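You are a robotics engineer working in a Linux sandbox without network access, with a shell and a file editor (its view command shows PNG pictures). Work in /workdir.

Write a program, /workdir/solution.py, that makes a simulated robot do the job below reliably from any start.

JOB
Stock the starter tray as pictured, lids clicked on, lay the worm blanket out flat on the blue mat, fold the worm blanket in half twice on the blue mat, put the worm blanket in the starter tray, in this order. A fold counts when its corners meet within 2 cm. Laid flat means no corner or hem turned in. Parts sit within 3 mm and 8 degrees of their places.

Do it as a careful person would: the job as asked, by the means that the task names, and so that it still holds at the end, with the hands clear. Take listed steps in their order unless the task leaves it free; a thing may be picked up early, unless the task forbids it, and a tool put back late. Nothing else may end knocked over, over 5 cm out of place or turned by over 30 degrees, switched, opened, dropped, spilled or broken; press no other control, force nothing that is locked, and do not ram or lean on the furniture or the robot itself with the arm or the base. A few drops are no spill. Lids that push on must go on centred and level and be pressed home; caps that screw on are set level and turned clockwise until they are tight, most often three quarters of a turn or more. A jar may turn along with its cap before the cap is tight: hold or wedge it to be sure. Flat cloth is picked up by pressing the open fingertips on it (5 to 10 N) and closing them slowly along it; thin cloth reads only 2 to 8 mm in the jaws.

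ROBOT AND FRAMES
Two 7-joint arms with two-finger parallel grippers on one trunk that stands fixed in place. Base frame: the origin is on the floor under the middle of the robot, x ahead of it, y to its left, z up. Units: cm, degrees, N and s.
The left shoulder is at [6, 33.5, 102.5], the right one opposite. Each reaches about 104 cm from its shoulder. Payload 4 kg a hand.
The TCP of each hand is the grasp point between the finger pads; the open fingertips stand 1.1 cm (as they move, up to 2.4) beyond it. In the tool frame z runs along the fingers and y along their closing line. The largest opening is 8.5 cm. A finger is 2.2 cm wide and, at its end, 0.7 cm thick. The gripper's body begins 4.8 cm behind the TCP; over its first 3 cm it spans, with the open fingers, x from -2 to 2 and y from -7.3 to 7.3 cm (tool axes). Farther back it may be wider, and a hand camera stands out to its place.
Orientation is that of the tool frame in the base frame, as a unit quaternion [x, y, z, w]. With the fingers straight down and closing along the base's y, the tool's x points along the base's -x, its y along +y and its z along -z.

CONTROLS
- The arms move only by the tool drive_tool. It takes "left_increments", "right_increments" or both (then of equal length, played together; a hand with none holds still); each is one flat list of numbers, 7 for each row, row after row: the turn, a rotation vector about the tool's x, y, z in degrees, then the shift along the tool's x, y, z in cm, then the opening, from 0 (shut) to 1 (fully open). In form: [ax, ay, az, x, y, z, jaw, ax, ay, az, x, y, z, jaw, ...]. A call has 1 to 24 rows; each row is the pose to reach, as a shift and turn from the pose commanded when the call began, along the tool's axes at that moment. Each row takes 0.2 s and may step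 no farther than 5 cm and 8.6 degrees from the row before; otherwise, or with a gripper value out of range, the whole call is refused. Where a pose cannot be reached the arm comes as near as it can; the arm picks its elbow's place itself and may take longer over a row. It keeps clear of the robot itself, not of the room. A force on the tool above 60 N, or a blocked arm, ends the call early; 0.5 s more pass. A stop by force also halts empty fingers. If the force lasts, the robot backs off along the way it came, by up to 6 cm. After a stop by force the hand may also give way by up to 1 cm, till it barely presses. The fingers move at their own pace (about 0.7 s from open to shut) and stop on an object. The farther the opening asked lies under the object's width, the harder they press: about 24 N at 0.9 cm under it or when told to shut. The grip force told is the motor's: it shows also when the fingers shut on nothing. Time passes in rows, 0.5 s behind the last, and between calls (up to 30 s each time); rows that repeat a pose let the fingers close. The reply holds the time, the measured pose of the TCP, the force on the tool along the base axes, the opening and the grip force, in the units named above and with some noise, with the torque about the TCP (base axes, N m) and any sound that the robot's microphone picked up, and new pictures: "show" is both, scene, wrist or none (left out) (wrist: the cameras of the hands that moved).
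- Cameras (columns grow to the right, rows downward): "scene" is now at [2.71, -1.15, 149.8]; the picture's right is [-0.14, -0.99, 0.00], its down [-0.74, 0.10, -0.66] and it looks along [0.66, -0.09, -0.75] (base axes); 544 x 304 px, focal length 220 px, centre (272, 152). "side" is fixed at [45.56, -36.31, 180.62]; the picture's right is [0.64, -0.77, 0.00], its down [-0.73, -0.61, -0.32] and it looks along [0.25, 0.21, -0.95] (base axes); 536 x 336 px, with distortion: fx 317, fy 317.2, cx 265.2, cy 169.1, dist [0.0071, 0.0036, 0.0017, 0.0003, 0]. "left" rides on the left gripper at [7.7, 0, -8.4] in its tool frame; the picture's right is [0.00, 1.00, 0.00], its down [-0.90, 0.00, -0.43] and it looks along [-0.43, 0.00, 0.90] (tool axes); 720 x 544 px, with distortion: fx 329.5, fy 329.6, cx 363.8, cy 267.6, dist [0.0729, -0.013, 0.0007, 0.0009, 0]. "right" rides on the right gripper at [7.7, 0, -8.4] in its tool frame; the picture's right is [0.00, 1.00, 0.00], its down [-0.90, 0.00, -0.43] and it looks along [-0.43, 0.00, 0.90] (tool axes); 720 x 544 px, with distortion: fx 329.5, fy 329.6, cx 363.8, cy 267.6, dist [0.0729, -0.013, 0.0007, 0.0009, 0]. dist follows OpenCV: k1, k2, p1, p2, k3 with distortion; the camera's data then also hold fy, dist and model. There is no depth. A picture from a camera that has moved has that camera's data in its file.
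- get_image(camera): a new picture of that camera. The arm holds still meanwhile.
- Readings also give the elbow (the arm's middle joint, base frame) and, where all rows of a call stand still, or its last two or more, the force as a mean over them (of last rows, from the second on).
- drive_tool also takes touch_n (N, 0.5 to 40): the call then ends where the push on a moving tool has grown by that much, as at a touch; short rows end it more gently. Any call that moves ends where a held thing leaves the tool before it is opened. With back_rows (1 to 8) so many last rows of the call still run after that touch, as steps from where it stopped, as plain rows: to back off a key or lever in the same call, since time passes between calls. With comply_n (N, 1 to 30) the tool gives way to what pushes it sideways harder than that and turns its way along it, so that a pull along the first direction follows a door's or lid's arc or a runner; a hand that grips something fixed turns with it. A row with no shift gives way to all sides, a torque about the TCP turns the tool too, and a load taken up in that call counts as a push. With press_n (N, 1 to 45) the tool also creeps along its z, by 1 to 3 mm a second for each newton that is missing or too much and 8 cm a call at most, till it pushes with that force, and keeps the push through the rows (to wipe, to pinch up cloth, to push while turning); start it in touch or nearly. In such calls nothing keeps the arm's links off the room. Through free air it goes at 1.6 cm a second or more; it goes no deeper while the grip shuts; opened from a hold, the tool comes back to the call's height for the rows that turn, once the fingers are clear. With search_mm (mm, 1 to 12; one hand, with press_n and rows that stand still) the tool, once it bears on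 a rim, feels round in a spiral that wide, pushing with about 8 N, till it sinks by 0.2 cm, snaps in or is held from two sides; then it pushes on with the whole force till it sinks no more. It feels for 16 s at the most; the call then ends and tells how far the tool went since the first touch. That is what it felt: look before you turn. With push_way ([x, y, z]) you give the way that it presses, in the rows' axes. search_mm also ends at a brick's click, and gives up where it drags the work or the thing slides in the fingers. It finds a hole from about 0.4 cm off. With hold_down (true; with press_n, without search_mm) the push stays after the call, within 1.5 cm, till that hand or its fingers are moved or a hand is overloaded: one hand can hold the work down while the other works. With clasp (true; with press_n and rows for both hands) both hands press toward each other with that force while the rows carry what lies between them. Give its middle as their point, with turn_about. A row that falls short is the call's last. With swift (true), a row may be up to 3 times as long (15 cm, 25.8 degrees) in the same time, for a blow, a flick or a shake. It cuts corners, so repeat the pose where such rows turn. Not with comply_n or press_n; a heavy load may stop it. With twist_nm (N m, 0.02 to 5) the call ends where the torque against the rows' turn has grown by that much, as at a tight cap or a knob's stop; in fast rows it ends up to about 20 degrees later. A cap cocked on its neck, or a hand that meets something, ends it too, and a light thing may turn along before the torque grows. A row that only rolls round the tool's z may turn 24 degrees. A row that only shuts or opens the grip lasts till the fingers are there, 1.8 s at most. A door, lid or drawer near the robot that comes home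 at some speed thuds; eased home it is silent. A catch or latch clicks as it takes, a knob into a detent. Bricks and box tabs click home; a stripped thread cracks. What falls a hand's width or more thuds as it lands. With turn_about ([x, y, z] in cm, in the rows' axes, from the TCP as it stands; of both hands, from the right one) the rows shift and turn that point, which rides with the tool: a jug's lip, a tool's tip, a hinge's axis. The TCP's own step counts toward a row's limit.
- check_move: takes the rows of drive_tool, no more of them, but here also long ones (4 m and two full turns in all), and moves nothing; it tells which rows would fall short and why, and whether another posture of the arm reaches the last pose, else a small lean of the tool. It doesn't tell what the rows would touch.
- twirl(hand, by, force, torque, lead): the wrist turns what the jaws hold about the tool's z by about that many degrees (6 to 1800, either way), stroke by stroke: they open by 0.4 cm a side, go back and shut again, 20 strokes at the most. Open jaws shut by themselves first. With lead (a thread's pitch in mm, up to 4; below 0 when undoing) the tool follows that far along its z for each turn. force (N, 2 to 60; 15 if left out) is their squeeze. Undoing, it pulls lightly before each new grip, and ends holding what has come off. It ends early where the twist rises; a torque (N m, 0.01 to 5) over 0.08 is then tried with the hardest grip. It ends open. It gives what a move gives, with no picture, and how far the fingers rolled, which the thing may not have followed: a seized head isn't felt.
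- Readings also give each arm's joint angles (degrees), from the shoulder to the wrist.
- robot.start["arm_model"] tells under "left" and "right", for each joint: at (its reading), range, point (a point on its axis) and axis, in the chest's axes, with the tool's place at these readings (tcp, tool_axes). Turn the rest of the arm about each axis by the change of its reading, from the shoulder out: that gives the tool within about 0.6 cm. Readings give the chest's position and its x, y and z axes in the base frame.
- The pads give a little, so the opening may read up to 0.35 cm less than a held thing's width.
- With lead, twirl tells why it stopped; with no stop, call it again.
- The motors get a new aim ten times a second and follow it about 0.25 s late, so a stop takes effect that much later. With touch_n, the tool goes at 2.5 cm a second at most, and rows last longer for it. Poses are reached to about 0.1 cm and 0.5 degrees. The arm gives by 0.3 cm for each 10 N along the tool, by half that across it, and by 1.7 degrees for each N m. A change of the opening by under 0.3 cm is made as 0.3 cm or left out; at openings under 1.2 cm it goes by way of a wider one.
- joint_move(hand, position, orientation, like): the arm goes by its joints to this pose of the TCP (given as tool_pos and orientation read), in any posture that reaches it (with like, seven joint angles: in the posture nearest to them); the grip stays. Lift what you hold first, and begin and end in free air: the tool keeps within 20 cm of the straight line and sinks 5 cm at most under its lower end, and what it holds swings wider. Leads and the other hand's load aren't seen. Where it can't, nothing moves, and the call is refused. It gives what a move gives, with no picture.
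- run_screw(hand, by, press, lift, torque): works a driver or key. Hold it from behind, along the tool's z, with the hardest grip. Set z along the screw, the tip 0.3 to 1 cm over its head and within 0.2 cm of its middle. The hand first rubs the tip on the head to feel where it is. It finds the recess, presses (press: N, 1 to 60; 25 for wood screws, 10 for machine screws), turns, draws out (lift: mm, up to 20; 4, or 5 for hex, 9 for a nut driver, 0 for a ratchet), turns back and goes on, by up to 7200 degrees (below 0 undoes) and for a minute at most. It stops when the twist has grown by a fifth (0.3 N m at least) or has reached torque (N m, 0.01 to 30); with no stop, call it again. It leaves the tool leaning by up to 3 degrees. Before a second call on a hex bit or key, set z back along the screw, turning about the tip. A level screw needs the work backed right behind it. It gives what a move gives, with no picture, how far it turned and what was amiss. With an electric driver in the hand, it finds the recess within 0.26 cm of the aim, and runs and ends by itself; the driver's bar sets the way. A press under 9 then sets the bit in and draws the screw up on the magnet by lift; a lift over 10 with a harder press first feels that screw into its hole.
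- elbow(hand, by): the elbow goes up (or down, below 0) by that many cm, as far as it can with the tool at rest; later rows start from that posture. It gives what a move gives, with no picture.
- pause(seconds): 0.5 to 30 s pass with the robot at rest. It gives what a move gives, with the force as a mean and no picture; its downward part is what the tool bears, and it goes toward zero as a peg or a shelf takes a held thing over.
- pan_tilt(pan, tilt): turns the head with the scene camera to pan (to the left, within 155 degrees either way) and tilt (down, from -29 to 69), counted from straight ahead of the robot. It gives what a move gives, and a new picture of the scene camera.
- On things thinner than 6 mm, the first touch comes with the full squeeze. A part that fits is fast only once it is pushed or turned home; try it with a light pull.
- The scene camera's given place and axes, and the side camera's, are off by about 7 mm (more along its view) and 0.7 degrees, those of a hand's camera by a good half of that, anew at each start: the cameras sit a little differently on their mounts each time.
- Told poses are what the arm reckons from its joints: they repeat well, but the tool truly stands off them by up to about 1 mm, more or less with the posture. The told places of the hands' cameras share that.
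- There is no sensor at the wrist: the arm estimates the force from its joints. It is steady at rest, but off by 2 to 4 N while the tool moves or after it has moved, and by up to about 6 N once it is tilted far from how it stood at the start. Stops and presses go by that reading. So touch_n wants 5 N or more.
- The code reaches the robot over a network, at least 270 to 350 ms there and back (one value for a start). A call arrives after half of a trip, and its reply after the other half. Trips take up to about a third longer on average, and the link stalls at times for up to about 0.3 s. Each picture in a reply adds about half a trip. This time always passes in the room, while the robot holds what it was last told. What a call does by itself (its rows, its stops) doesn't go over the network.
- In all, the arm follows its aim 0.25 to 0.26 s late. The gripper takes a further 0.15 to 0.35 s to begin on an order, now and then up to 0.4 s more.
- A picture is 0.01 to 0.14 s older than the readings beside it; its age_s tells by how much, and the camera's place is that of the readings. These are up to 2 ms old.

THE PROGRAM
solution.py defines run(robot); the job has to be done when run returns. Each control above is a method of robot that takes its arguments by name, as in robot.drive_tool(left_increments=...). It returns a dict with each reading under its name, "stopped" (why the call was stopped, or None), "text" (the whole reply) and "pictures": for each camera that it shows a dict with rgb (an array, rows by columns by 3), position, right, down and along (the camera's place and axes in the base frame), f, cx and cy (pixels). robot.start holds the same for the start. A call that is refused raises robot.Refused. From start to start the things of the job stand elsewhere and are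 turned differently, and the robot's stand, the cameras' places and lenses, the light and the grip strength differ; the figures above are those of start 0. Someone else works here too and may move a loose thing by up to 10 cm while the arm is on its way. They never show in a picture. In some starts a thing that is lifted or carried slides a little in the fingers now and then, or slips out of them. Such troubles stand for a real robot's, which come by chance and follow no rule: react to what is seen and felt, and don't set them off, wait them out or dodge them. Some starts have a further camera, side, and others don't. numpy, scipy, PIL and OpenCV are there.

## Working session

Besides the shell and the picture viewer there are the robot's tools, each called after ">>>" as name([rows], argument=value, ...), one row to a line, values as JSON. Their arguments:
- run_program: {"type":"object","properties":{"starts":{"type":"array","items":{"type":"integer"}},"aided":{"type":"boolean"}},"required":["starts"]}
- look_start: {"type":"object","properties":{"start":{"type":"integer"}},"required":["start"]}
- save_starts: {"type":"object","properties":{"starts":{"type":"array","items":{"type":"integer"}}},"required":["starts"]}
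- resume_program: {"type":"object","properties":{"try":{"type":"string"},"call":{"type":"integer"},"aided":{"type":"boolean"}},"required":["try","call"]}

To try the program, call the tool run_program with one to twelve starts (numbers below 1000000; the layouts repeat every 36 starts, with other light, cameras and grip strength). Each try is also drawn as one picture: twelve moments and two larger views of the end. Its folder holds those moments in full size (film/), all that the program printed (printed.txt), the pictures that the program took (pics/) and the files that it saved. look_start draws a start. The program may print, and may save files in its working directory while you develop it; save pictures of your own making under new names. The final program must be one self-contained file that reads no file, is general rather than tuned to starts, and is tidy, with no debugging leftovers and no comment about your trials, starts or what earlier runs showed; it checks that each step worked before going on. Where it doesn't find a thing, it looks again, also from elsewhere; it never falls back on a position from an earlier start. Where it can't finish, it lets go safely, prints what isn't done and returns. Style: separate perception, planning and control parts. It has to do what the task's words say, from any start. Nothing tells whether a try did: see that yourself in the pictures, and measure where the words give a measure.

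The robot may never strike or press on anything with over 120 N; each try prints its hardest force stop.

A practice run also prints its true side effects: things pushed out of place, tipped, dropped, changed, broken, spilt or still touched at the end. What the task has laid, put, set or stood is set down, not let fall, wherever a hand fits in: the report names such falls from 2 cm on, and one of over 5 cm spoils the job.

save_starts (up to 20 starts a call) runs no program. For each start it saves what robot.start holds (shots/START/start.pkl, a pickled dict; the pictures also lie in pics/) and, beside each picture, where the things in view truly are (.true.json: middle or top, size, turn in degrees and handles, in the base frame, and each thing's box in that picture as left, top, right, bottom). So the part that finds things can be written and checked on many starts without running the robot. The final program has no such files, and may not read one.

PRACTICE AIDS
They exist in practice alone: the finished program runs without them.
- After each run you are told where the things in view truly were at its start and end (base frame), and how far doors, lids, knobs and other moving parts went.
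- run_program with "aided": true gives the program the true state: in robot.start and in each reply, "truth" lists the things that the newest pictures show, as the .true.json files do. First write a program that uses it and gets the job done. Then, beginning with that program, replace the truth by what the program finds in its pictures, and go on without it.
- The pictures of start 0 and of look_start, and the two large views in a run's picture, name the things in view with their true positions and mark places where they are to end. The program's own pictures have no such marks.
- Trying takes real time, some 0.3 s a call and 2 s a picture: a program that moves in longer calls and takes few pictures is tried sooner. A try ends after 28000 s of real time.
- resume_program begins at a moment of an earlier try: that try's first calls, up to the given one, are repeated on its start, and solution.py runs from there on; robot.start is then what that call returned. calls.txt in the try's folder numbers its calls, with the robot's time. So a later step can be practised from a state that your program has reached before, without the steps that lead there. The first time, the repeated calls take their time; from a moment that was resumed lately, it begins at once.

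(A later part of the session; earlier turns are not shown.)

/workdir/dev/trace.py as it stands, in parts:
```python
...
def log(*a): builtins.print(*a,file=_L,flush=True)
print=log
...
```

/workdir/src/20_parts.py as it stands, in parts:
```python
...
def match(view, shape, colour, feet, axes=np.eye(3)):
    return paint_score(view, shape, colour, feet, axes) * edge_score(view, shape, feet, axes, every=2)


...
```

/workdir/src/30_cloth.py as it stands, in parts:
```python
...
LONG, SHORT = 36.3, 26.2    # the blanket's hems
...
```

View /workdir/v/b.png

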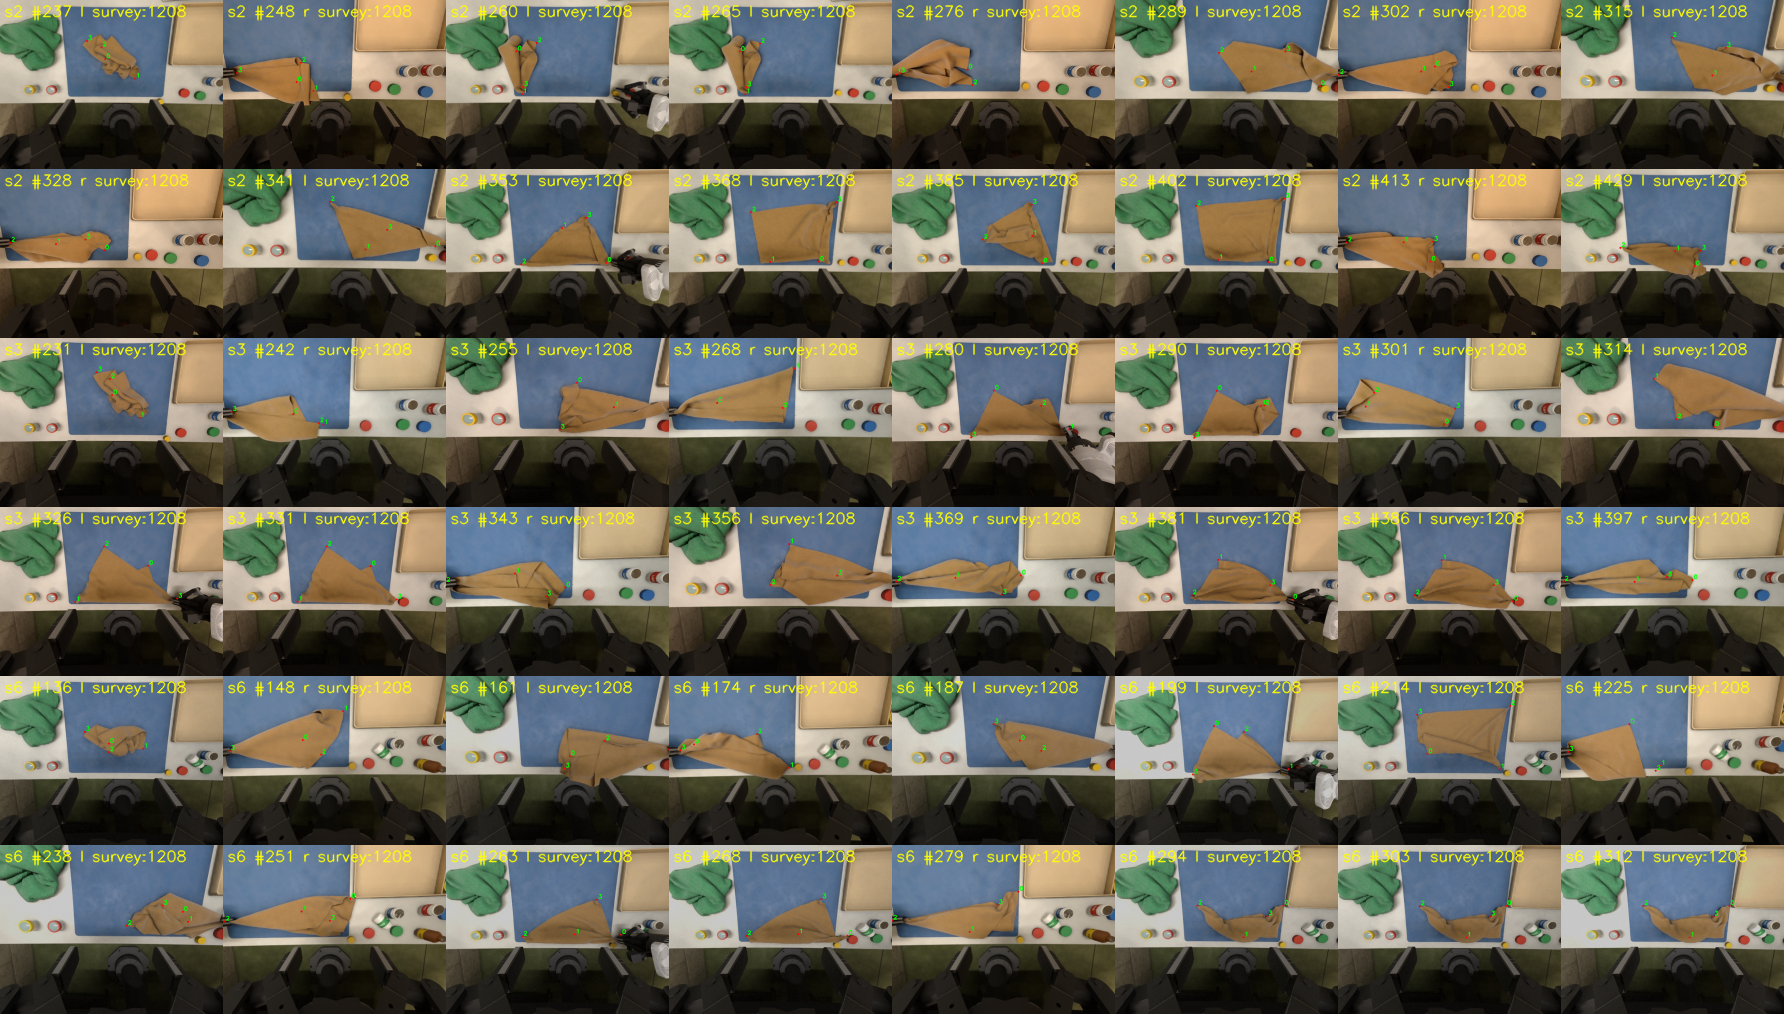

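View /workdir/v/a.png

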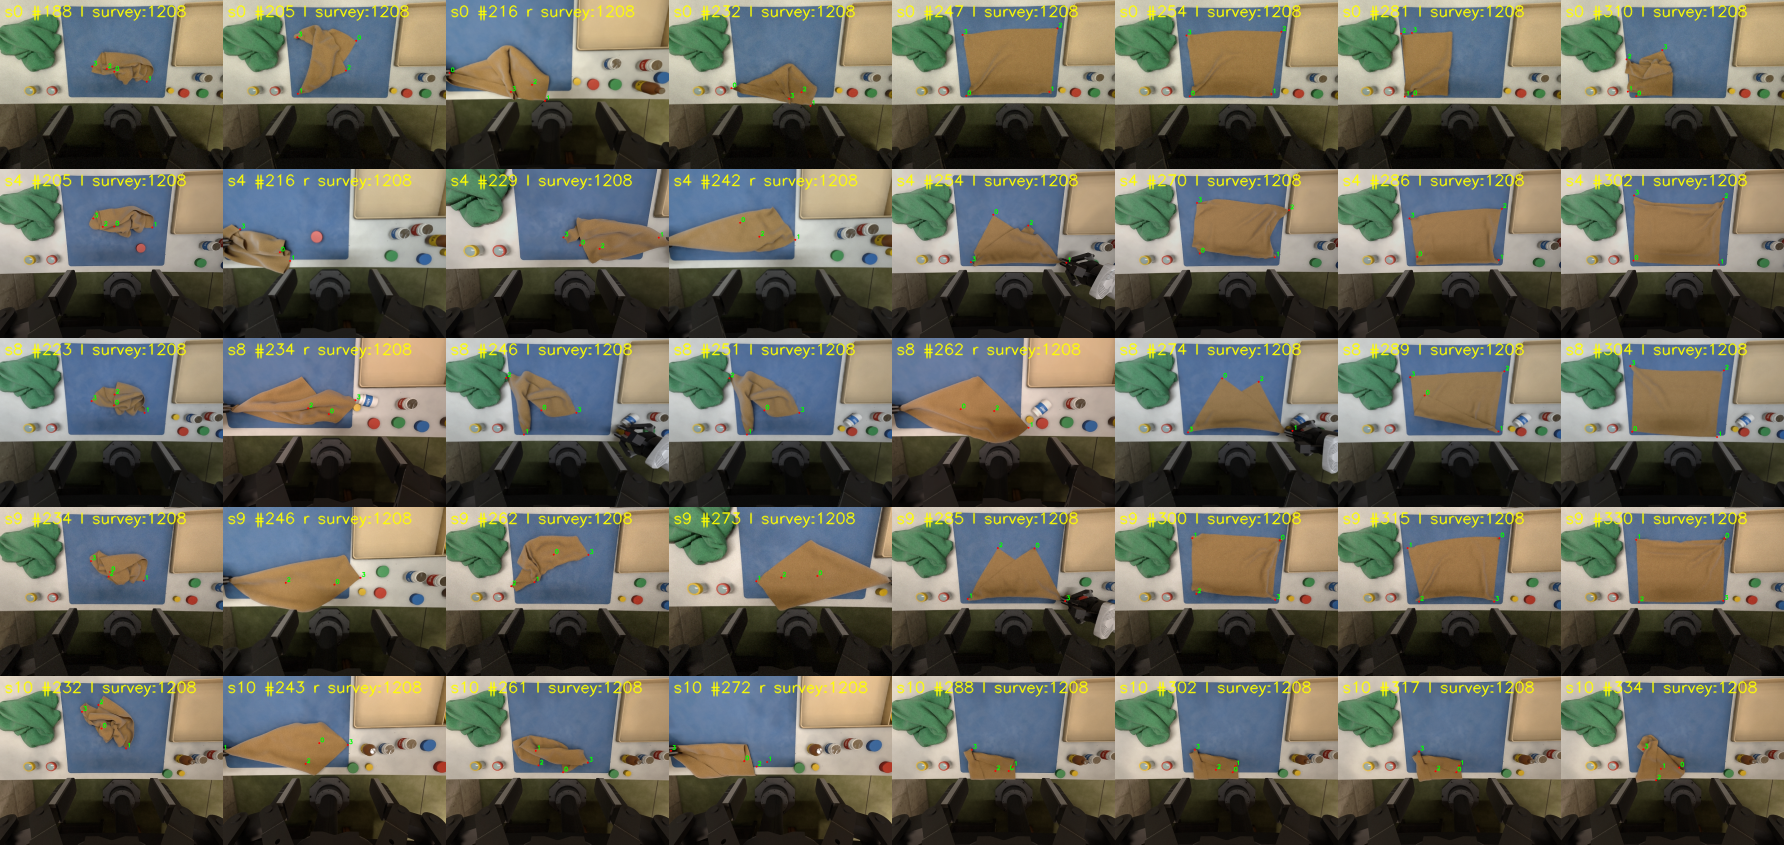

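```bash
cd /workdir
cat src/20_parts.py src/60_stock.py
```

```text
# ======================================================================== perception: round parts

ANGLES = np.linspace(0, 2 * np.pi, 48, endpoint=False)
CIRCLE = np.stack([np.cos(ANGLES), np.sin(ANGLES), 0 * ANGLES], axis=-1)
TANGENT = np.cross(UP, CIRCLE)


@dataclass(frozen=True)
class Shape:
    """A round thing. Radii and heights count from the middle of its foot."""
    name: str
    radius: float
    height: float
    faces: tuple    # (r0, z0, r1, z1, paint) going up the outside; paint None is the thing's own colour
    rims: tuple     # (r, z) of edges that show from above, unless a higher one hides them
    bands: tuple    # (r, z) of edges that show on the side facing the camera


RING = Shape("ring", 2.26, 1.35, ((2.2, 1.35, 1.94, 1.35, None),), ((2.26, 1.35), (1.88, 1.35)), ())
JAR = Shape("jar", 1.8, 5.5,
            ((1.8, 0.3, 1.8, 1.4, "white"), (1.8, 1.85, 1.8, 3.5, None), (1.8, 3.9, 1.8, 4.5, "white"),
             (1.55, 4.7, 1.55, 5.4, "white"), (1.4, 5.5, 0.3, 5.5, "white")),
            ((1.42, 5.47), (1.78, 4.52)), ((1.8, 1.68), (1.8, 3.68)))
BOTTLE = Shape("bottle", 1.8, 8.5,
               ((1.8, 1.9, 1.8, 3.6, None), (1.8, 4.1, 1.8, 5.9, "brown"), (1.7, 6.2, 1.0, 7.2, "brown")),
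               ((0.75, 8.5), (1.8, 6.0)), ((1.81, 1.75), (1.81, 3.85)))
LID = Shape("lid", 1.95, 1.4, ((1.95, 0.3, 1.95, 1.3, None), (1.8, 1.35, 0.3, 1.35, None)),
            ((1.92, 1.33),), ((1.95, 0.05),))
CAP = Shape("cap", 1.25, 1.6, ((1.25, 0.3, 1.25, 1.5, None), (1.1, 1.55, 0.2, 1.55, None)),
            ((1.22, 1.52),), ((1.25, 0.05),))

# Each ring takes the container of its own colour, and that takes its matching lid.
KIT = {"green": (JAR, LID), "blue": (JAR, LID), "red": (JAR, LID), "yellow": (BOTTLE, CAP)}
LID_DEPTH = 0.9         # by which a lid that is home overlaps its container
TRAY_FLOOR = 0.35       # above the table
TRAY_WALL = 3.0
RING_PITCH = 5.1


def outline(view, shape, feet, axes=np.eye(3), every=1):
    """Edge points of a shape standing at each of feet, their picture normals, and which of them show."""
    feet = np.asarray(feet, float)[..., None, :]
    spokes, tangents = CIRCLE[::every] @ axes.T, TANGENT[::every] @ axes.T
    points, normals, shown = [], [], []
    for r, z in shape.rims + shape.bands:
        p = feet + r * spokes + z * axes[:, 2]
        step = view.project(p + 0.05 * tangents) - view.project(p)
        sight = unit(view.place - p)
        clear = ((sight * spokes).sum(axis=-1) > 0.12) | ((r, z) in shape.rims)
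        for wide, high in shape.rims:
            if high > z:
                passing = p + sight * ((high - z) / (sight @ axes[:, 2]))[..., None]
                clear &= dist(passing, feet + high * axes[:, 2]) > wide + 0.08
        points.append(p)
        normals.append(unit(step[..., ::-1] * [1, -1]))
        shown.append(clear)
    return np.concatenate(points, -2), np.concatenate(normals, -2), np.concatenate(shown, -1)


def edge_score(view, shape, feet, axes=np.eye(3), every=1):
    """How well the picture's edges follow the shape's, from 0 to 1."""
    points, normals, shown = outline(view, shape, feet, axes, every)
    contrast = view.contrast(view.project(points), normals)
    return (contrast / (contrast + 0.06) * shown).sum(axis=-1) / shown.sum(axis=-1)


def paint_score(view, shape, colour, feet, axes=np.eye(3)):
    """How well the picture's colours agree with the shape's, from 0 to 1."""
    feet = np.asarray(feet, float)[..., None, :]
    spokes = CIRCLE[::3] @ axes.T
    sums = {}
    for r0, z0, r1, z1, paint in shape.faces:
        normal = unit((z1 - z0) * spokes + (r0 - r1) * axes[:, 2])
        for t in (0.15, 0.85):
            p = feet + (r0 + t * (r1 - r0)) * spokes + (z0 + t * (z1 - z0)) * axes[:, 2]
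            weight = np.maximum((unit(view.place - p) * normal).sum(axis=-1), 0)
            like = view.sample(view.paint(paint or colour), view.project(p))
            hit, total = sums.get(paint, (0, 0))
            sums[paint] = hit + (like * weight).sum(axis=-1), total + weight.sum(axis=-1)
    return np.prod([hit / (total + 0.3) for hit, total in sums.values()], axis=0)


def match(view, shape, colour, feet, axes=np.eye(3)):
    return paint_score(view, shape, colour, feet, axes) * edge_score(view, shape, feet, axes, every=2)


def box(centre, reach, step):
    """Grid points round centre; reach gives the half extent along each axis."""
    spans = [np.arange(-r, r + 1e-6, step) for r in reach]
    return np.asarray(centre, float) + np.array(list(product(*spans)))


def best_of(score, places):
    values = score(places)
    return places[values.argmax()], values.max()


def sweep(view, shape, colour, z, region):
    """Best match anywhere in region (x0, x1, y0, y1) for a shape with its foot at z: (foot, score)."""
    feet = xyz(grid(np.arange(*region[:2], 0.25), np.arange(*region[2:], 0.25)).reshape(-1, 2), z)
    r0, z0, r1, z1, _ = next(face for face in shape.faces if face[4] is None)
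    toward = unit(xyz(view.place - feet, 0))
    probe = view.project(feet + (r0 + r1) / 2 * toward + (z0 + z1) / 2 * UP)
    feet = feet[view.sample(view.paint(colour), probe) > 0.4]
    if not len(feet):
        return None, 0.0
    values = np.concatenate([match(view, shape, colour, part) for part in np.array_split(feet, len(feet) // 3000 + 1)])
    return best_of(lambda p: match(view, shape, colour, p), box(feet[values.argmax()], (0.3, 0.3, 0), 0.1))


def edge_marks(view, shape, foot, axes=np.eye(3), span=2.2):
    """Picture edges near the shape's: (points from the foot in its axes, pixels found, normals, share found)."""
    points, normals, shown = outline(view, shape, foot, axes)
    pixels, strength = view.edges(view.project(points[shown]), normals[shown], span)
    good = strength > 0.025
    return (points[shown][good] - foot) @ axes, pixels[good], normals[shown][good], good.mean()


def misfit(view, marks, foot, axes=np.eye(3)):
    points, pixels, normals, _ = marks
    return ((view.project(foot + points @ axes.T) - pixels) * normals).sum(axis=-1)


def pin_down(view, shape, guess, reach=1.0):
    """Exact foot of an upright shape near guess, at the same height, and the share of its edges seen."""
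    foot, _ = best_of(lambda p: edge_score(view, shape, p, every=2), box(guess, (reach, reach, 0), 0.07))
    for span in (2.6, 2.0):
        marks = edge_marks(view, shape, foot, span=span)
        if marks[3] < 0.3:
            return foot, 0.0
        fit = least_squares(lambda p: misfit(view, marks, xyz(p, foot[2])), foot[:2], loss="soft_l1", f_scale=0.4)
        foot = xyz(fit.x, foot[2])
    return foot, marks[3] * np.mean(np.abs(fit.fun) < 1.0)


def sag(view, shape, foot):
    """The foot of a held part, which may have slid down between the fingers."""
    feet = foot + np.arange(-1.3, 0.25, 0.05)[:, None] * UP
    return best_of(lambda p: edge_score(view, shape, p) - 0.02 * dist(p, foot), feet)[0]


def refit(old, seen):
    """All of old, moved as a whole onto the three or more of them that were seen again; None if they disagree."""
    for names in [tuple(seen)] * (len(seen) > 3) + list(combinations(seen, 3)):
        a, b = (np.array([places[name] for name in names]) for places in (old, seen))
        da, db = a - a.mean(axis=0), b - b.mean(axis=0)
        spin = turn(UP, np.degrees(np.arctan2(cross2(da, db).sum(), (da * db).sum())))
        if dist(da @ spin.T, db).max() < 0.4:
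            return {name: b.mean(axis=0) + spin @ (place - a.mean(axis=0)) for name, place in old.items()}
    return None


def find_rings(view, z, region):
    """Feet of the four rings, by colour; None unless they stand in an even row."""
    rings = {}
    for colour in KIT:
        rings[colour], score = sweep(view, RING, colour, z, region)
        if score < 0.2:
            return None
    gaps = sorted(dist(a, b) for a, b in combinations(rings.values(), 2))
    return rings if np.allclose(gaps, RING_PITCH * np.array([1, 1, 1, 2, 2, 3]), rtol=0.1) else None


def seat_camera(views, rings):
    """From pictures of the empty rings taken from several sides: the camera's seat and the rings' feet."""
    start = np.array(list(rings.values()))
    seen = []
    for view, (i, colour) in product(views, enumerate(rings)):
        def score(p):
            return match(view, RING, colour, p)
        foot, _ = best_of(score, box(start[i], (1.8, 1.8, 0), 0.15))
        ray = unit(foot + RING.height * UP - view.place)
        foot, quality = best_of(score, np.concatenate([box(foot + k * ray, (0.12, 0.12, 0), 0.06)
                                                       for k in np.arange(-2, 2.1, 0.25)]))
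        if quality > 0.35:
            seen.append((view, i, edge_marks(view, RING, foot)))
    if len({id(view) for view, _, _ in seen}) < 3:
        return None

    def residuals(x):
        for view in views:
            view.remount(x[:6])
        feet = xyz(x[7:].reshape(-1, 2), x[6])
        return np.concatenate([misfit(view, marks, feet[i]) for view, i, marks in seen] + [2 * x[:6]])

    fit = least_squares(residuals, np.r_[np.zeros(6), start[0, 2], start[:, :2].ravel()], loss="soft_l1", f_scale=0.4)
    if np.median(np.abs(fit.fun)) > 0.45:
        return None
    return fit.x[:6], dict(zip(rings, xyz(fit.x[7:].reshape(-1, 2), fit.x[6])))

# ======================================================================== the job: stocking the tray

TABLE_NEAR = 74.0                   # about; the true height is measured
WORK_AREA = (49, 92, -52, 30)       # x0, x1, y0, y1 of the table top within the right hand's reach


def attempt(step, tries, recover):
    """Run a step until it goes through without trouble."""
    for left in reversed(range(tries)):
        try:
            return step()
        except Trouble as trouble:
            print("trouble:", trouble)
            recover()
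            if not left:
                raise


class Stocker:
    """Puts the containers in their rings and the lids on them, with the right hand."""

    TRAY_VIEWS = (((66, -28, 104), 0, 20), ((66, -40, 100), 0, 25), ((66, -10, 104), 20, 25))
    CONTAINER_VIEWS = (((68, -28, 97), 0, 0), ((65, -38, 98), -30, 0), ((64, -8, 98), 30, 8),
                       ((46, -25, 100), 0, 28), ((50, -2, 100), 30, 30), ((62, -30, 104), 0, 40))
    LID_VIEWS = (((56, -28, 100), 0, 20), ((58, -6, 102), 20, 25), ((70, -30, 102), 0, 25)) + CONTAINER_VIEWS

    def __init__(self, arms):
        self.arms = arms
        self.table = TABLE_NEAR
        self.rings = {}
        self.filled = {colour: 0 for colour in KIT}     # parts in place at each ring
        self.tried = set()

    def view_from(self, tcp, yaw, pitch, jaw=None):
        self.arms.go("right", tcp, hand_axes(yaw, pitch), jaw)
        return self.arms.look("right")

    def find_tray(self):
        """Find the rings, and by them the table's height and the seat of the right camera."""
        for spot in self.TRAY_VIEWS:
            views = [self.view_from(*spot, FULL_OPEN)]
            rings = find_rings(views[0], self.table + TRAY_FLOOR, WORK_AREA)
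            if rings is None:
                continue
            middle = np.mean(list(rings.values()), axis=0)
            for shift, yaw, pitch in (((-2, 1, 15), 0, 20), ((-5, -4, 15), 55, 20), ((-5, 5, 15), -55, 25), ((-5, 3, 19), 0, 42)):
                views.append(self.view_from(middle + shift, yaw, pitch))
            seated = seat_camera(views, rings)
            if seated:
                self.arms.mount["right"], self.rings = seated
                self.table = self.rings["red"][2] - TRAY_FLOOR
                return
        raise Trouble("the tray's rings were not found")

    def follow_tray(self):
        """Find the tray again, by its rings and by what stands in them."""
        for spot in self.TRAY_VIEWS:
            view, seen = self.view_from(*spot, FULL_OPEN), {}
            for colour, ring in self.rings.items():
                level = self.filled[colour] - 1
                shape, up = (KIT[colour][level], seat_height(colour, level)) if level >= 0 else (RING, 0)
                foot, score = sweep(view, shape, colour, ring[2] + up, np.repeat(ring[:2], 2) + [-11, 11, -11, 11])
                if score > 0.15:
                    seen[colour] = foot - up * UP
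            rings = refit(self.rings, seen)
            if rings:
                self.rings = rings
                return
        raise Trouble("the tray was not found again")

    def seated_parts(self):
        return [(ring, 2.0, KIT[colour][0].height + 0.6) for colour, ring in self.rings.items() if self.filled[colour]]

    def find_parts(self, colour, level):
        """Foot of the wanted loose part, and the other loose parts of its kind as obstacles."""
        loose = [c for c in KIT if self.filled[c] == level]
        found = {}
        for count, spot in enumerate(self.LID_VIEWS if level else self.CONTAINER_VIEWS):
            view = self.view_from(*spot, FULL_OPEN)
            for c in loose:
                foot, score = sweep(view, KIT[c][level], c, self.table, WORK_AREA)
                if score > max((0.33, 0.5)[level], found.get(c, (None, 0))[1]):
                    found[c] = foot, score
            if colour in found and (len(found) == len(loose) or count >= 3):
                others = [(found[c][0], KIT[c][level].radius, KIT[c][level].height) for c in found if c != colour]
                return found[colour][0], others
        raise Trouble(f"the {colour} {KIT[colour][level].name} was not found")

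    def take(self, colour, level):
        """Grip the part. Returns the grip, the part's foot and the obstacles about it."""
        arms, shape = self.arms, KIT[colour][level]
        foot, others = self.find_parts(colour, level)
        obstacles = others + self.seated_parts() + posts(self.rings, self.table)
        grip = plan_grip(shape, foot, self.rings[colour], obstacles)
        hover = grip.tcp(foot) + max(shape.height - grip.offset[2] + 4.0, 4.0) * UP
        arms.move({"right": [(xyz(hover, self.table + 16), grip.axes, grip.opening), (hover, None, None)]})
        foot, seen = pin_down(arms.look("right"), shape, foot)
        if seen < 0.45:
            raise Trouble(f"the {colour} {shape.name} is no longer where it was seen")
        arms.go("right", xyz(grip.tcp(foot), hover[2]))
        if arms.go("right", grip.tcp(foot), step=0.5, touch_n=8):
            if arms.tcp("right")[2] > grip.tcp(foot)[2] + 0.5:
                raise Trouble("the fingers met something on their way down")
            arms.rise(["right"], 0.5)
        arms.go("right", jaw=2 * shape.radius - 1.1, hold=2)
        self.check_held(shape)
        held, seen = pin_down(arms.look("right"), shape, foot, 0.4)
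        return grip, held if seen > 0.35 else foot, obstacles

    def holds(self, shape):
        return abs(self.arms.width("right") - 2 * shape.radius + 0.1) < 0.4

    def check_held(self, shape):
        if not self.holds(shape):
            raise Trouble(f"the {shape.name} is not in the fingers")

    def sight_seat(self, view, colour, level):
        """Foot of the empty ring, or of the container in it; the tray may have shifted."""
        shape = (RING, KIT[colour][0])[level]
        guess = self.rings[colour]
        if not level:
            guess, score = best_of(lambda p: match(view, RING, colour, p), box(guess, (2, 2, 0), 0.15))
        foot, seen = pin_down(view, shape, guess, (0.2, 1.0)[level])
        if seen < 0.45 or (not level and score < 0.3):
            return None
        self.rings = {c: ring + foot - self.rings[colour] for c, ring in self.rings.items()}
        return foot

    def bring(self, colour, level):
        """Bring one part to its place and leave it there; failing that, set it back."""
        arms, shape = self.arms, KIT[colour][level]
        grip, foot, obstacles = self.take(colour, level)
        in_hand = arms.axes("right").T @ (foot - arms.tcp("right"))
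        upright = turn(UP, -grip.yaw) @ arms.axes("right")
        seat_up, rim_up = seat_height(colour, level), (RING.height, LID_DEPTH)[level]
        seat = self.rings[colour] + seat_up * UP
        high = carry_height(foot, seat + [-4, 0, 0], obstacles + [(seat, 2.0, rim_up + 1)])
        try:
            for _ in range(4):
                arms.rise(["right"], high - (arms.tcp("right") + arms.axes("right") @ in_hand)[2], step=2.5)
                arms.go("right", xyz(self.rings[colour] + [-4, 0, 0], high) - upright @ in_hand, upright, step=2.5)
                self.check_held(shape)
                view = arms.look("right")
                base = self.sight_seat(view, colour, level)
                held = sag(view, shape, arms.tcp("right") + arms.axes("right") @ in_hand)
                in_hand = arms.axes("right").T @ (held - arms.tcp("right"))
                if base is not None and self.seat_part(base + seat_up * UP - upright @ in_hand, rim_up, level):
                    return self.let_go(shape)
            raise Trouble(f"the {colour} {shape.name} would not go home")
        except Trouble:
            if self.holds(shape):
                self.set_back(grip, foot, high, in_hand)
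            raise

    def seat_part(self, home, rim_up, level):
        """Lower the held part till the TCP is at home; a lid is also pressed on. Tells whether it got there."""
        arms, snaps = self.arms, self.arms.snaps

        def short():
            return arms.tcp("right")[2] - home[2]

        arms.move({"right": [(xyz(home, arms.tcp("right")[2]), None, None), (home + (rim_up + 0.7) * UP, None, None)]},
                  step=2.5, hold=1)
        arms.go("right", home - 0.7 * UP, step=0.4, touch_n=7)
        if short() > 0.45:
            arms.press_down(["right"], 8, 4)
        if short() > 0.55:
            arms.press_down(["right"], 10, 3, search_mm=4)
        if level and short() < 0.7:
            arms.press_down(["right"], 24, 6)
            arms.press_down(["right"], 2, 6)
        return short() < 0.55 or arms.snaps > snaps

    def let_go(self, shape):
        self.arms.go("right", jaw=2 * shape.radius + 1.0, hold=2)
        self.arms.rise(["right"], 7, step=2)

    def set_back(self, grip, foot, high, in_hand):
        """Put the held part down where it came from."""
        arms = self.arms
        down = foot - grip.axes @ in_hand
        over = down + (high - foot[2]) * UP
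        arms.move({"right": [(xyz(arms.tcp("right"), over[2]), None, None), (over, grip.axes, None),
                             (down + 1.5 * UP, None, None)]}, step=2.5)
        arms.go("right", down - 0.3 * UP, step=0.4, touch_n=6)
        arms.go("right", jaw=grip.opening, hold=2)

    def seen_in_place(self, colour, level):
        """Look whether the part stands at its place."""
        shape, place = KIT[colour][level], self.rings[colour] + seat_height(colour, level) * UP
        over = place + [-4, 0, shape.height + 5.5]
        for yaw in (0, 35):
            view = self.view_from(xyz(over, max(over[2], self.table + 13)), yaw, 25, FULL_OPEN)
            foot, seen = pin_down(view, shape, place)
            if seen > 0.4 and dist(foot, place) < 0.9 and paint_score(view, shape, colour, foot) > 0.25:
                self.rings[colour] = xyz(foot, self.rings[colour][2])
                return True
        return False

    def click_lid(self, colour):
        """Push a lid that lies on its container home with the shut fingertips."""
        arms, snaps = self.arms, self.arms.snaps
        top = self.rings[colour] + (seat_height(colour, 1) + KIT[colour][1].height) * UP
        arms.move({"right": [toe_pose("right", top + up * UP, 0, 10, 0) for up in (7, 1.2)]}, step=2.5, hold=2)
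        arms.press_down(["right"], 32, 12)
        arms.press_down(["right"], 4, 6)
        proud = arms.toe("right")[2] - top[2]
        arms.rise(["right"], 6)
        if arms.snaps == snaps and proud > 0.15:
            raise Trouble(f"the {colour} lid did not click on")

    def install(self, colour, level):
        snaps, tried = self.arms.snaps, (colour, level) in self.tried
        self.tried.add((colour, level))
        if tried:
            self.follow_tray()
        if not (tried and self.seen_in_place(colour, level)):
            self.bring(colour, level)
            if not self.seen_in_place(colour, level):
                raise Trouble(f"the {colour} {KIT[colour][level].name} is not seen in its place")
        if level and self.arms.snaps == snaps:
            self.click_lid(colour)
        self.filled[colour] = level + 1

    def back_off(self):
        """After trouble: open the fingers and lift the hand clear."""
        self.arms.go("right", jaw=max(self.arms.jaw["right"], self.arms.width("right") + 1.0), hold=2)
        self.arms.go("right", xyz(self.arms.tcp("right"), max(self.arms.tcp("right")[2], self.table + 16)), step=3)

    def stock(self):
        attempt(self.find_tray, 2, self.back_off)
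        for level in (0, 1):
            for colour in sorted(KIT, key=lambda c: -self.rings[c][0]):
                attempt(lambda: self.install(colour, level), 6, self.back_off)
```

```bash
cd /workdir && for s in 1 4 8 9 10 11; do echo == $s; grep -E "swing|SPREAD|TROUBLE (stopped|the bl)" runs/014_start$s/log.txt | sed -E 's/ \| B.*open/ open/; s/^[0-9]+ t[0-9/]+ //; s/ +/ /g' | cut -c1-190 | tail -9; done
python - <<'E'
import re,glob,numpy as np
rows=[]
for f in glob.glob('/workdir/runs/014_start*/log.txt'):
    for l in open(f):
        m=re.match(r'TRUE survey (\[\[.*\]\]) open ([\d.]+)',l)
        if m and float(m[2])>0.93:
            c=np.array(eval(m[1])); print(f[-16:-8],m[2],np.round([np.linalg.norm(c[i]-c[(i+1)%4]) for i in range(4)],1))
E
```

```text
== 1
swing:1316<spread<open_up l[ 78.98 30.26 115.17] F[-2 1 -1] w0.17 g38 r[ 55.28 29.7 114.61] F[ 2 -3 2] w0.17 g39 open 0.09 top 114.5
swing:1318<spread<open_up l[79.59 12.23 95.53] F[-2 0 -1] w0.17 g39 r[56.52 12.77 95.5 ] F[ 0 -1 2] w0.17 g38 open 0.4 top 94.8
swing:1318<spread<open_up l[79.36 -8.85 77.43] F[-3 0 -1] w0.17 g39 r[56.5 -8.75 77.62] F[-2 1 4] w0.17 g39 open 0.75 top 77.0
SPREAD 36.3 1 press
swing:1316<spread<improve l[ 50.84 26.53 105.15] F[ 1 -4 -1] w0.33 g12 r[ 50.54 -8.04 105.2 ] F[-2 4 1] w0.17 g8 open 0.14 top 104.4
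swing:1318<spread<improve l[80.26 26.41 77.44] F[ 2 -5 -2] w0.33 g11 r[79.8 -8.01 77.55] F[-4 2 4] w0.2 g8 open 0.9 top 76.7
swing:1316<pack<main l[73.37 9.66 94.72] F[ 1 -2 -2] w0.36 g38 r[72.89 -5.06 95.12] F[-3 3 1] w0.82 g36 open 0.2 top 94.8
swing:1316<pack<main l[ 84.95 -16.97 94.81] F[ 0 -3 -2] w0.36 g39 r[ 86.01 -33.16 94.99] F[-2 5 2] w0.89 g36 open 0.21 top 95.8
swing:1318<pack<main l[ 72.93 -17.86 78.21] F[ 2 -4 -4] w0.36 g39 r[ 73.44 -33.22 78.22] F[-3 6 2] w0.89 g36 open 0.29 top 79.3
== 4
SPREAD 36.3 -1 press
swing:1316<spread<improve l[ 84.59 26.72 104.92] F[-1 -5 -2] w0.28 g18 r[ 84.75 -8.73 104.84] F[ 1 4 -3] w0.28 g10 open 0.11 top 106.0
swing:1318<spread<improve l[55.62 26.31 77.31] F[ 0 -1 0] w0.28 g18 r[56.01 -8.23 77.31] F[2 0 0] w0.28 g10 open 0.72 top 77.7
SPREAD 36.3 1 press
swing:1316<spread<improve l[ 50.09 26.28 104.96] F[ 0 -1 1] w0.2 g6 r[ 50.14 -8.71 104.93] F[ 2 1 -1] w0.28 g6 open 0.16 top 103.5
swing:1318<spread<improve l[79.61 26.59 77.23] F[-2 -1 0] w0.2 g6 r[79.52 -8.01 77.31] F[ 0 -1 0] w0.28 g7 open 0.89 top 76.0
swing:1316<pack<main l[70.59 9.9 94.94] F[ 0 -3 -2] w0.24 g43 r[69.04 -5.47 94.98] F[ 1 3 -2] w0.28 g43 open 0.21 top 95.1
swing:1316<pack<main l[ 85.03 -16.85 94.57] F[ 0 -5 -2] w0.24 g43 r[ 85.64 -33.92 95.17] F[ 2 3 -2] w0.28 g43 open 0.18 top 95.9
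swing:1318<pack<main l[ 73.06 -17.58 78.15] F[-1 -6 -1] w0.24 g43 r[ 73.24 -33.45 78.1 ] F[2 4 0] w0.28 g43 open 0.34 top 79.1
== 8
swing:1318<open_up<improve l[56.67 26.62 78.32] F[0 0 0] w0.23 g28 r[ 56.1 -14.12 78.53] F[-2 -1 -1] w0.21 g28 open 0.55 top 77.2
SPREAD 26.2 1 pull
swing:1316<spread<open_up l[ 79.06 8.02 109.55] F[-1 0 -1] w0.23 g4 r[ 56.13 3.35 109.73] F[-1 1 -1] w0.23 g28 open 0.15 top 108.2
swing:1316<spread<open_up l[ 79.87 30.11 115.21] F[-2 -1 0] w0.23 g4 r[ 55.96 29.3 115.13] F[ 0 -1 -2] w0.21 g28 open 0.1 top 113.9
swing:1318<spread<open_up l[80.26 12.38 95.7 ] F[-3 1 1] w0.23 g4 r[56.13 12.75 95.56] F[ 0 -1 -1] w0.23 g28 open 0.36 top 94.1
swing:1318<spread<open_up l[79.8 -8.91 77.38] F[-2 1 0] w0.23 g4 r[55.85 -8.63 77.4 ] F[1 0 0] w0.21 g28 open 0.7 top 76.8
SPREAD 36.3 1 pull
swing:1316<spread<improve l[ 50.84 26.79 105.06] F[ 2 -2 0] w0.27 g7 r[ 50.54 -8.14 105.12] F[-2 1 0] w0.23 g4 open 0.14 top 103.8
swing:1318<spread<improve l[80.5 26.5 77.47] F[-1 -2 1] w0.27 g6 r[79.79 -8.03 77.37] F[-3 0 -2] w0.23 g4 open 0.93 top 76.2
== 9
swing:1316<spread<open_up l[ 79.61 30.15 115.02] F[-4 1 0] w0.32 g12 r[ 55.75 29.01 114.85] F[ 4 0 -2] w0.24 g38 open 0.09 top 114.4
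swing:1318<spread<open_up l[80.1 12.18 95.3 ] F[-7 -1 1] w0.32 g12 r[56.05 12.54 95.62] F[ 6 -1 0] w0.24 g38 open 0.46 top 94.5
swing:1318<spread<open_up l[79.79 -9.07 77.11] F[-8 0 1] w0.32 g12 r[55.84 -8.65 77.38] F[8 2 0] w0.24 g38 open 0.82 top 77.1
SPREAD 36.3 -1 plain
swing:1316<spread<improve l[ 85.27 26.48 104.9 ] F[ 1 -1 -1] w0.32 g5 r[ 84.81 -8.77 105.03] F[-3 2 -1] w0.28 g9 open 0.1 top 105.7
swing:1318<spread<improve l[56.15 26.16 77.36] F[ 3 -2 1] w0.32 g5 r[55.98 -7.92 77.29] F[-1 1 0] w0.28 g8 open 0.81 top 77.6
SPREAD 36.3 1 plain
swing:1316<spread<improve l[ 50.53 26.5 104.9 ] F[ 0 -3 1] w0.16 g38 r[ 50.38 -8.35 104.95] F[ 0 3 -2] w0.28 g37 open 0.14 top 104.0
swing:1318<spread<improve l[80.15 26.36 77.26] F[ 0 -2 1] w0.16 g38 r[79.69 -8.19 77.16] F[ 0 -1 0] w0.28 g38 open 0.89 top 76.3
== 10
TROUBLE stopped in row 15 (right hand): the held thing left the tool
TROUBLE the blanket is not in the fingers
TROUBLE the blanket is not in the fingers
TROUBLE the blanket is not in the fingers
TROUBLE the blanket is not in the fingers
TROUBLE the blanket is not in the fingers
TROUBLE stopped in row 11 (right hand): the held thing left the tool
== 11
TROUBLE the blanket is not in the fingers
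swing:1316<open_up<improve l[ 75.79 29.37 103.95] F[-1 0 3] w0.24 g23 r[ 75.9 -12.96 103.96] F[ 1 1 -1] w0.2 g23 open 0.22 top 102.8
swing:1318<open_up<improve l[56.08 26.57 78.46] F[-1 0 0] w0.24 g23 r[ 56.01 -14.24 78.49] F[ 1 0 -1] w0.2 g23 open 0.55 top 77.7
SPREAD 26.2 1 pull
swing:1316<spread<open_up l[ 79.02 8.23 109.73] F[-2 -1 1] w0.28 g5 r[ 55.95 3.34 109.6 ] F[ 1 0 -1] w0.2 g22 open 0.22 top 108.4
swing:1316<spread<open_up l[ 79.62 30.12 115.21] F[-1 1 1] w0.28 g4 r[ 55.26 29.35 115.09] F[2 0 0] w0.2 g23 open 0.13 top 113.9
swing:1318<spread<open_up l[80.07 12.43 95.64] F[-2 1 1] w0.28 g4 r[55.88 12.56 95.65] F[ 2 2 -1] w0.2 g23 open 0.54 top 94.3
swing:1318<spread<open_up l[79.81 -8.72 77.39] F[-2 -1 1] w0.28 g4 r[55.64 -8.65 77.49] F[ 2 0 -1] w0.2 g23 open 0.93 top 76.0
4_start5 0.96 [37.3 26.3 36.3 27.1]
4_start1 0.94 [36.3 24.7 35.9 26.3]
4_start1 0.95 [35.9 25.7 36.5 26.1]
4_start8 0.96 [37.6 27.2 36.2 26.4]
4_start8 0.97 [37.6 26.8 36.6 25.8]
4_start9 0.96 [34.  25.4 37.8 25.8]
4_start7 0.94 [37.4 25.3 35.1 26.2]
4_start7 0.98 [37.6 26.8 35.7 26.5]
_start11 0.96 [36.3 26.2 36.6 27.8]
_start11 0.99 [36.2 26.6 37.4 27.4]
```

```bash
cd /workdir && cat dev/load.py dev/data.py exp/s1.py; cat tools/tr.py
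```

```text
import sys,glob,time
sys.path[:0]=['/workdir/tools','/workdir/dev']
from data import *; from mont import mont
for _f in sorted(glob.glob('/workdir/src/*.py')): exec(compile(open(_f).read(),_f,'exec'))
np.set_printoptions(precision=2,suppress=True,linewidth=200)
NAMES={'green feed jar':(JAR,'green'),'blue grit jar':(JAR,'blue'),'red lime jar':(JAR,'red'),'worm tea bottle':(BOTTLE,'yellow'),'green jar lid':(LID,'green'),'blue jar lid':(LID,'blue'),'red jar lid':(LID,'red'),'yellow bottle cap':(CAP,'yellow')}
import json,glob,pickle,os,cv2,numpy as np
def picture(f):
    d=json.load(open(f[:-4]+'.json')); d['rgb']=cv2.imread(f)[:,:,::-1].copy(); return d
def shots(r):
    r=glob.glob(f'/workdir/runs/{r}')[0] if not r.startswith('/') else r
    fs=sorted(f for f in glob.glob(r+'/pics/*.png') if not os.path.basename(f).startswith('000_'))
    mf=sorted(glob.glob(r+'/meta*.pkl'),key=lambda f:int(f.split('meta')[-1][:-4])); ms=[]
    for f,g in zip(fs,mf):
        m=pickle.load(open(g,'rb')); m['n']=int(g.split('meta')[-1][:-4]); m['file']=f
        m['T']={t['name']:t for t in (m['truth'] or [])}; ms.append(m)
    return ms
def run9(s,run='009'):
    r=f'/workdir/runs/{run}_start{s}'
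    fs=sorted(f for f in glob.glob(r+'/pics/*.png') if not os.path.basename(f).startswith('000_'))
    ms=[pickle.load(open(f,'rb')) for f in sorted(glob.glob(r+'/meta*.pkl'))]
    names=[]; n=None
    for l in open(r+'/log.txt'):
        if l.startswith('====='): n=l[6:].split(' [')[0]
        if l.startswith('PIC'): names.append(n)
    for f,m,n in zip(fs,ms,names): m['file']=f; m['name']=n; m['T']={t['name']:t for t in m['truth'] if 'centre' in t}
    return ms
def main(robot):
    a=begin(robot)
    for h in HANDS: a.unwind(h)
    st=Stocker(a)
    try: st.stock()
    except Trouble as e: log('GAVE UP',e)
    log('mount',a.mount,'table',st.table)
    a.rest('right')
import sys,re
run,ss,pat,n=sys.argv[1],sys.argv[2],sys.argv[3],int(sys.argv[4])
def short(l):
    l=re.sub(r' t\d+/\d+','',l.rstrip()); l=re.sub(r' \| B.*','',l) if len(sys.argv)<6 else l; l=re.sub(r'\s+',' ',l); l=l.replace('[ ','[').replace(' ]',']').replace("'",'')
    l=re.sub(r'^(\d+ \w+):\d+<(\w+)<?\S*',r'\1<\2',l); return l[:210 if len(sys.argv)<6 else 300]
for s in ss.split(','):
    L=[l for l in open(f'/workdir/runs/{run}_start{s}/log.txt') if ' PIC ' not in l]
    for i,l in enumerate(L):
        if re.search(pat,l):
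            print('==',s); [print('  ',short(x)) for x in L[max(0,i-n):i+1]]
```

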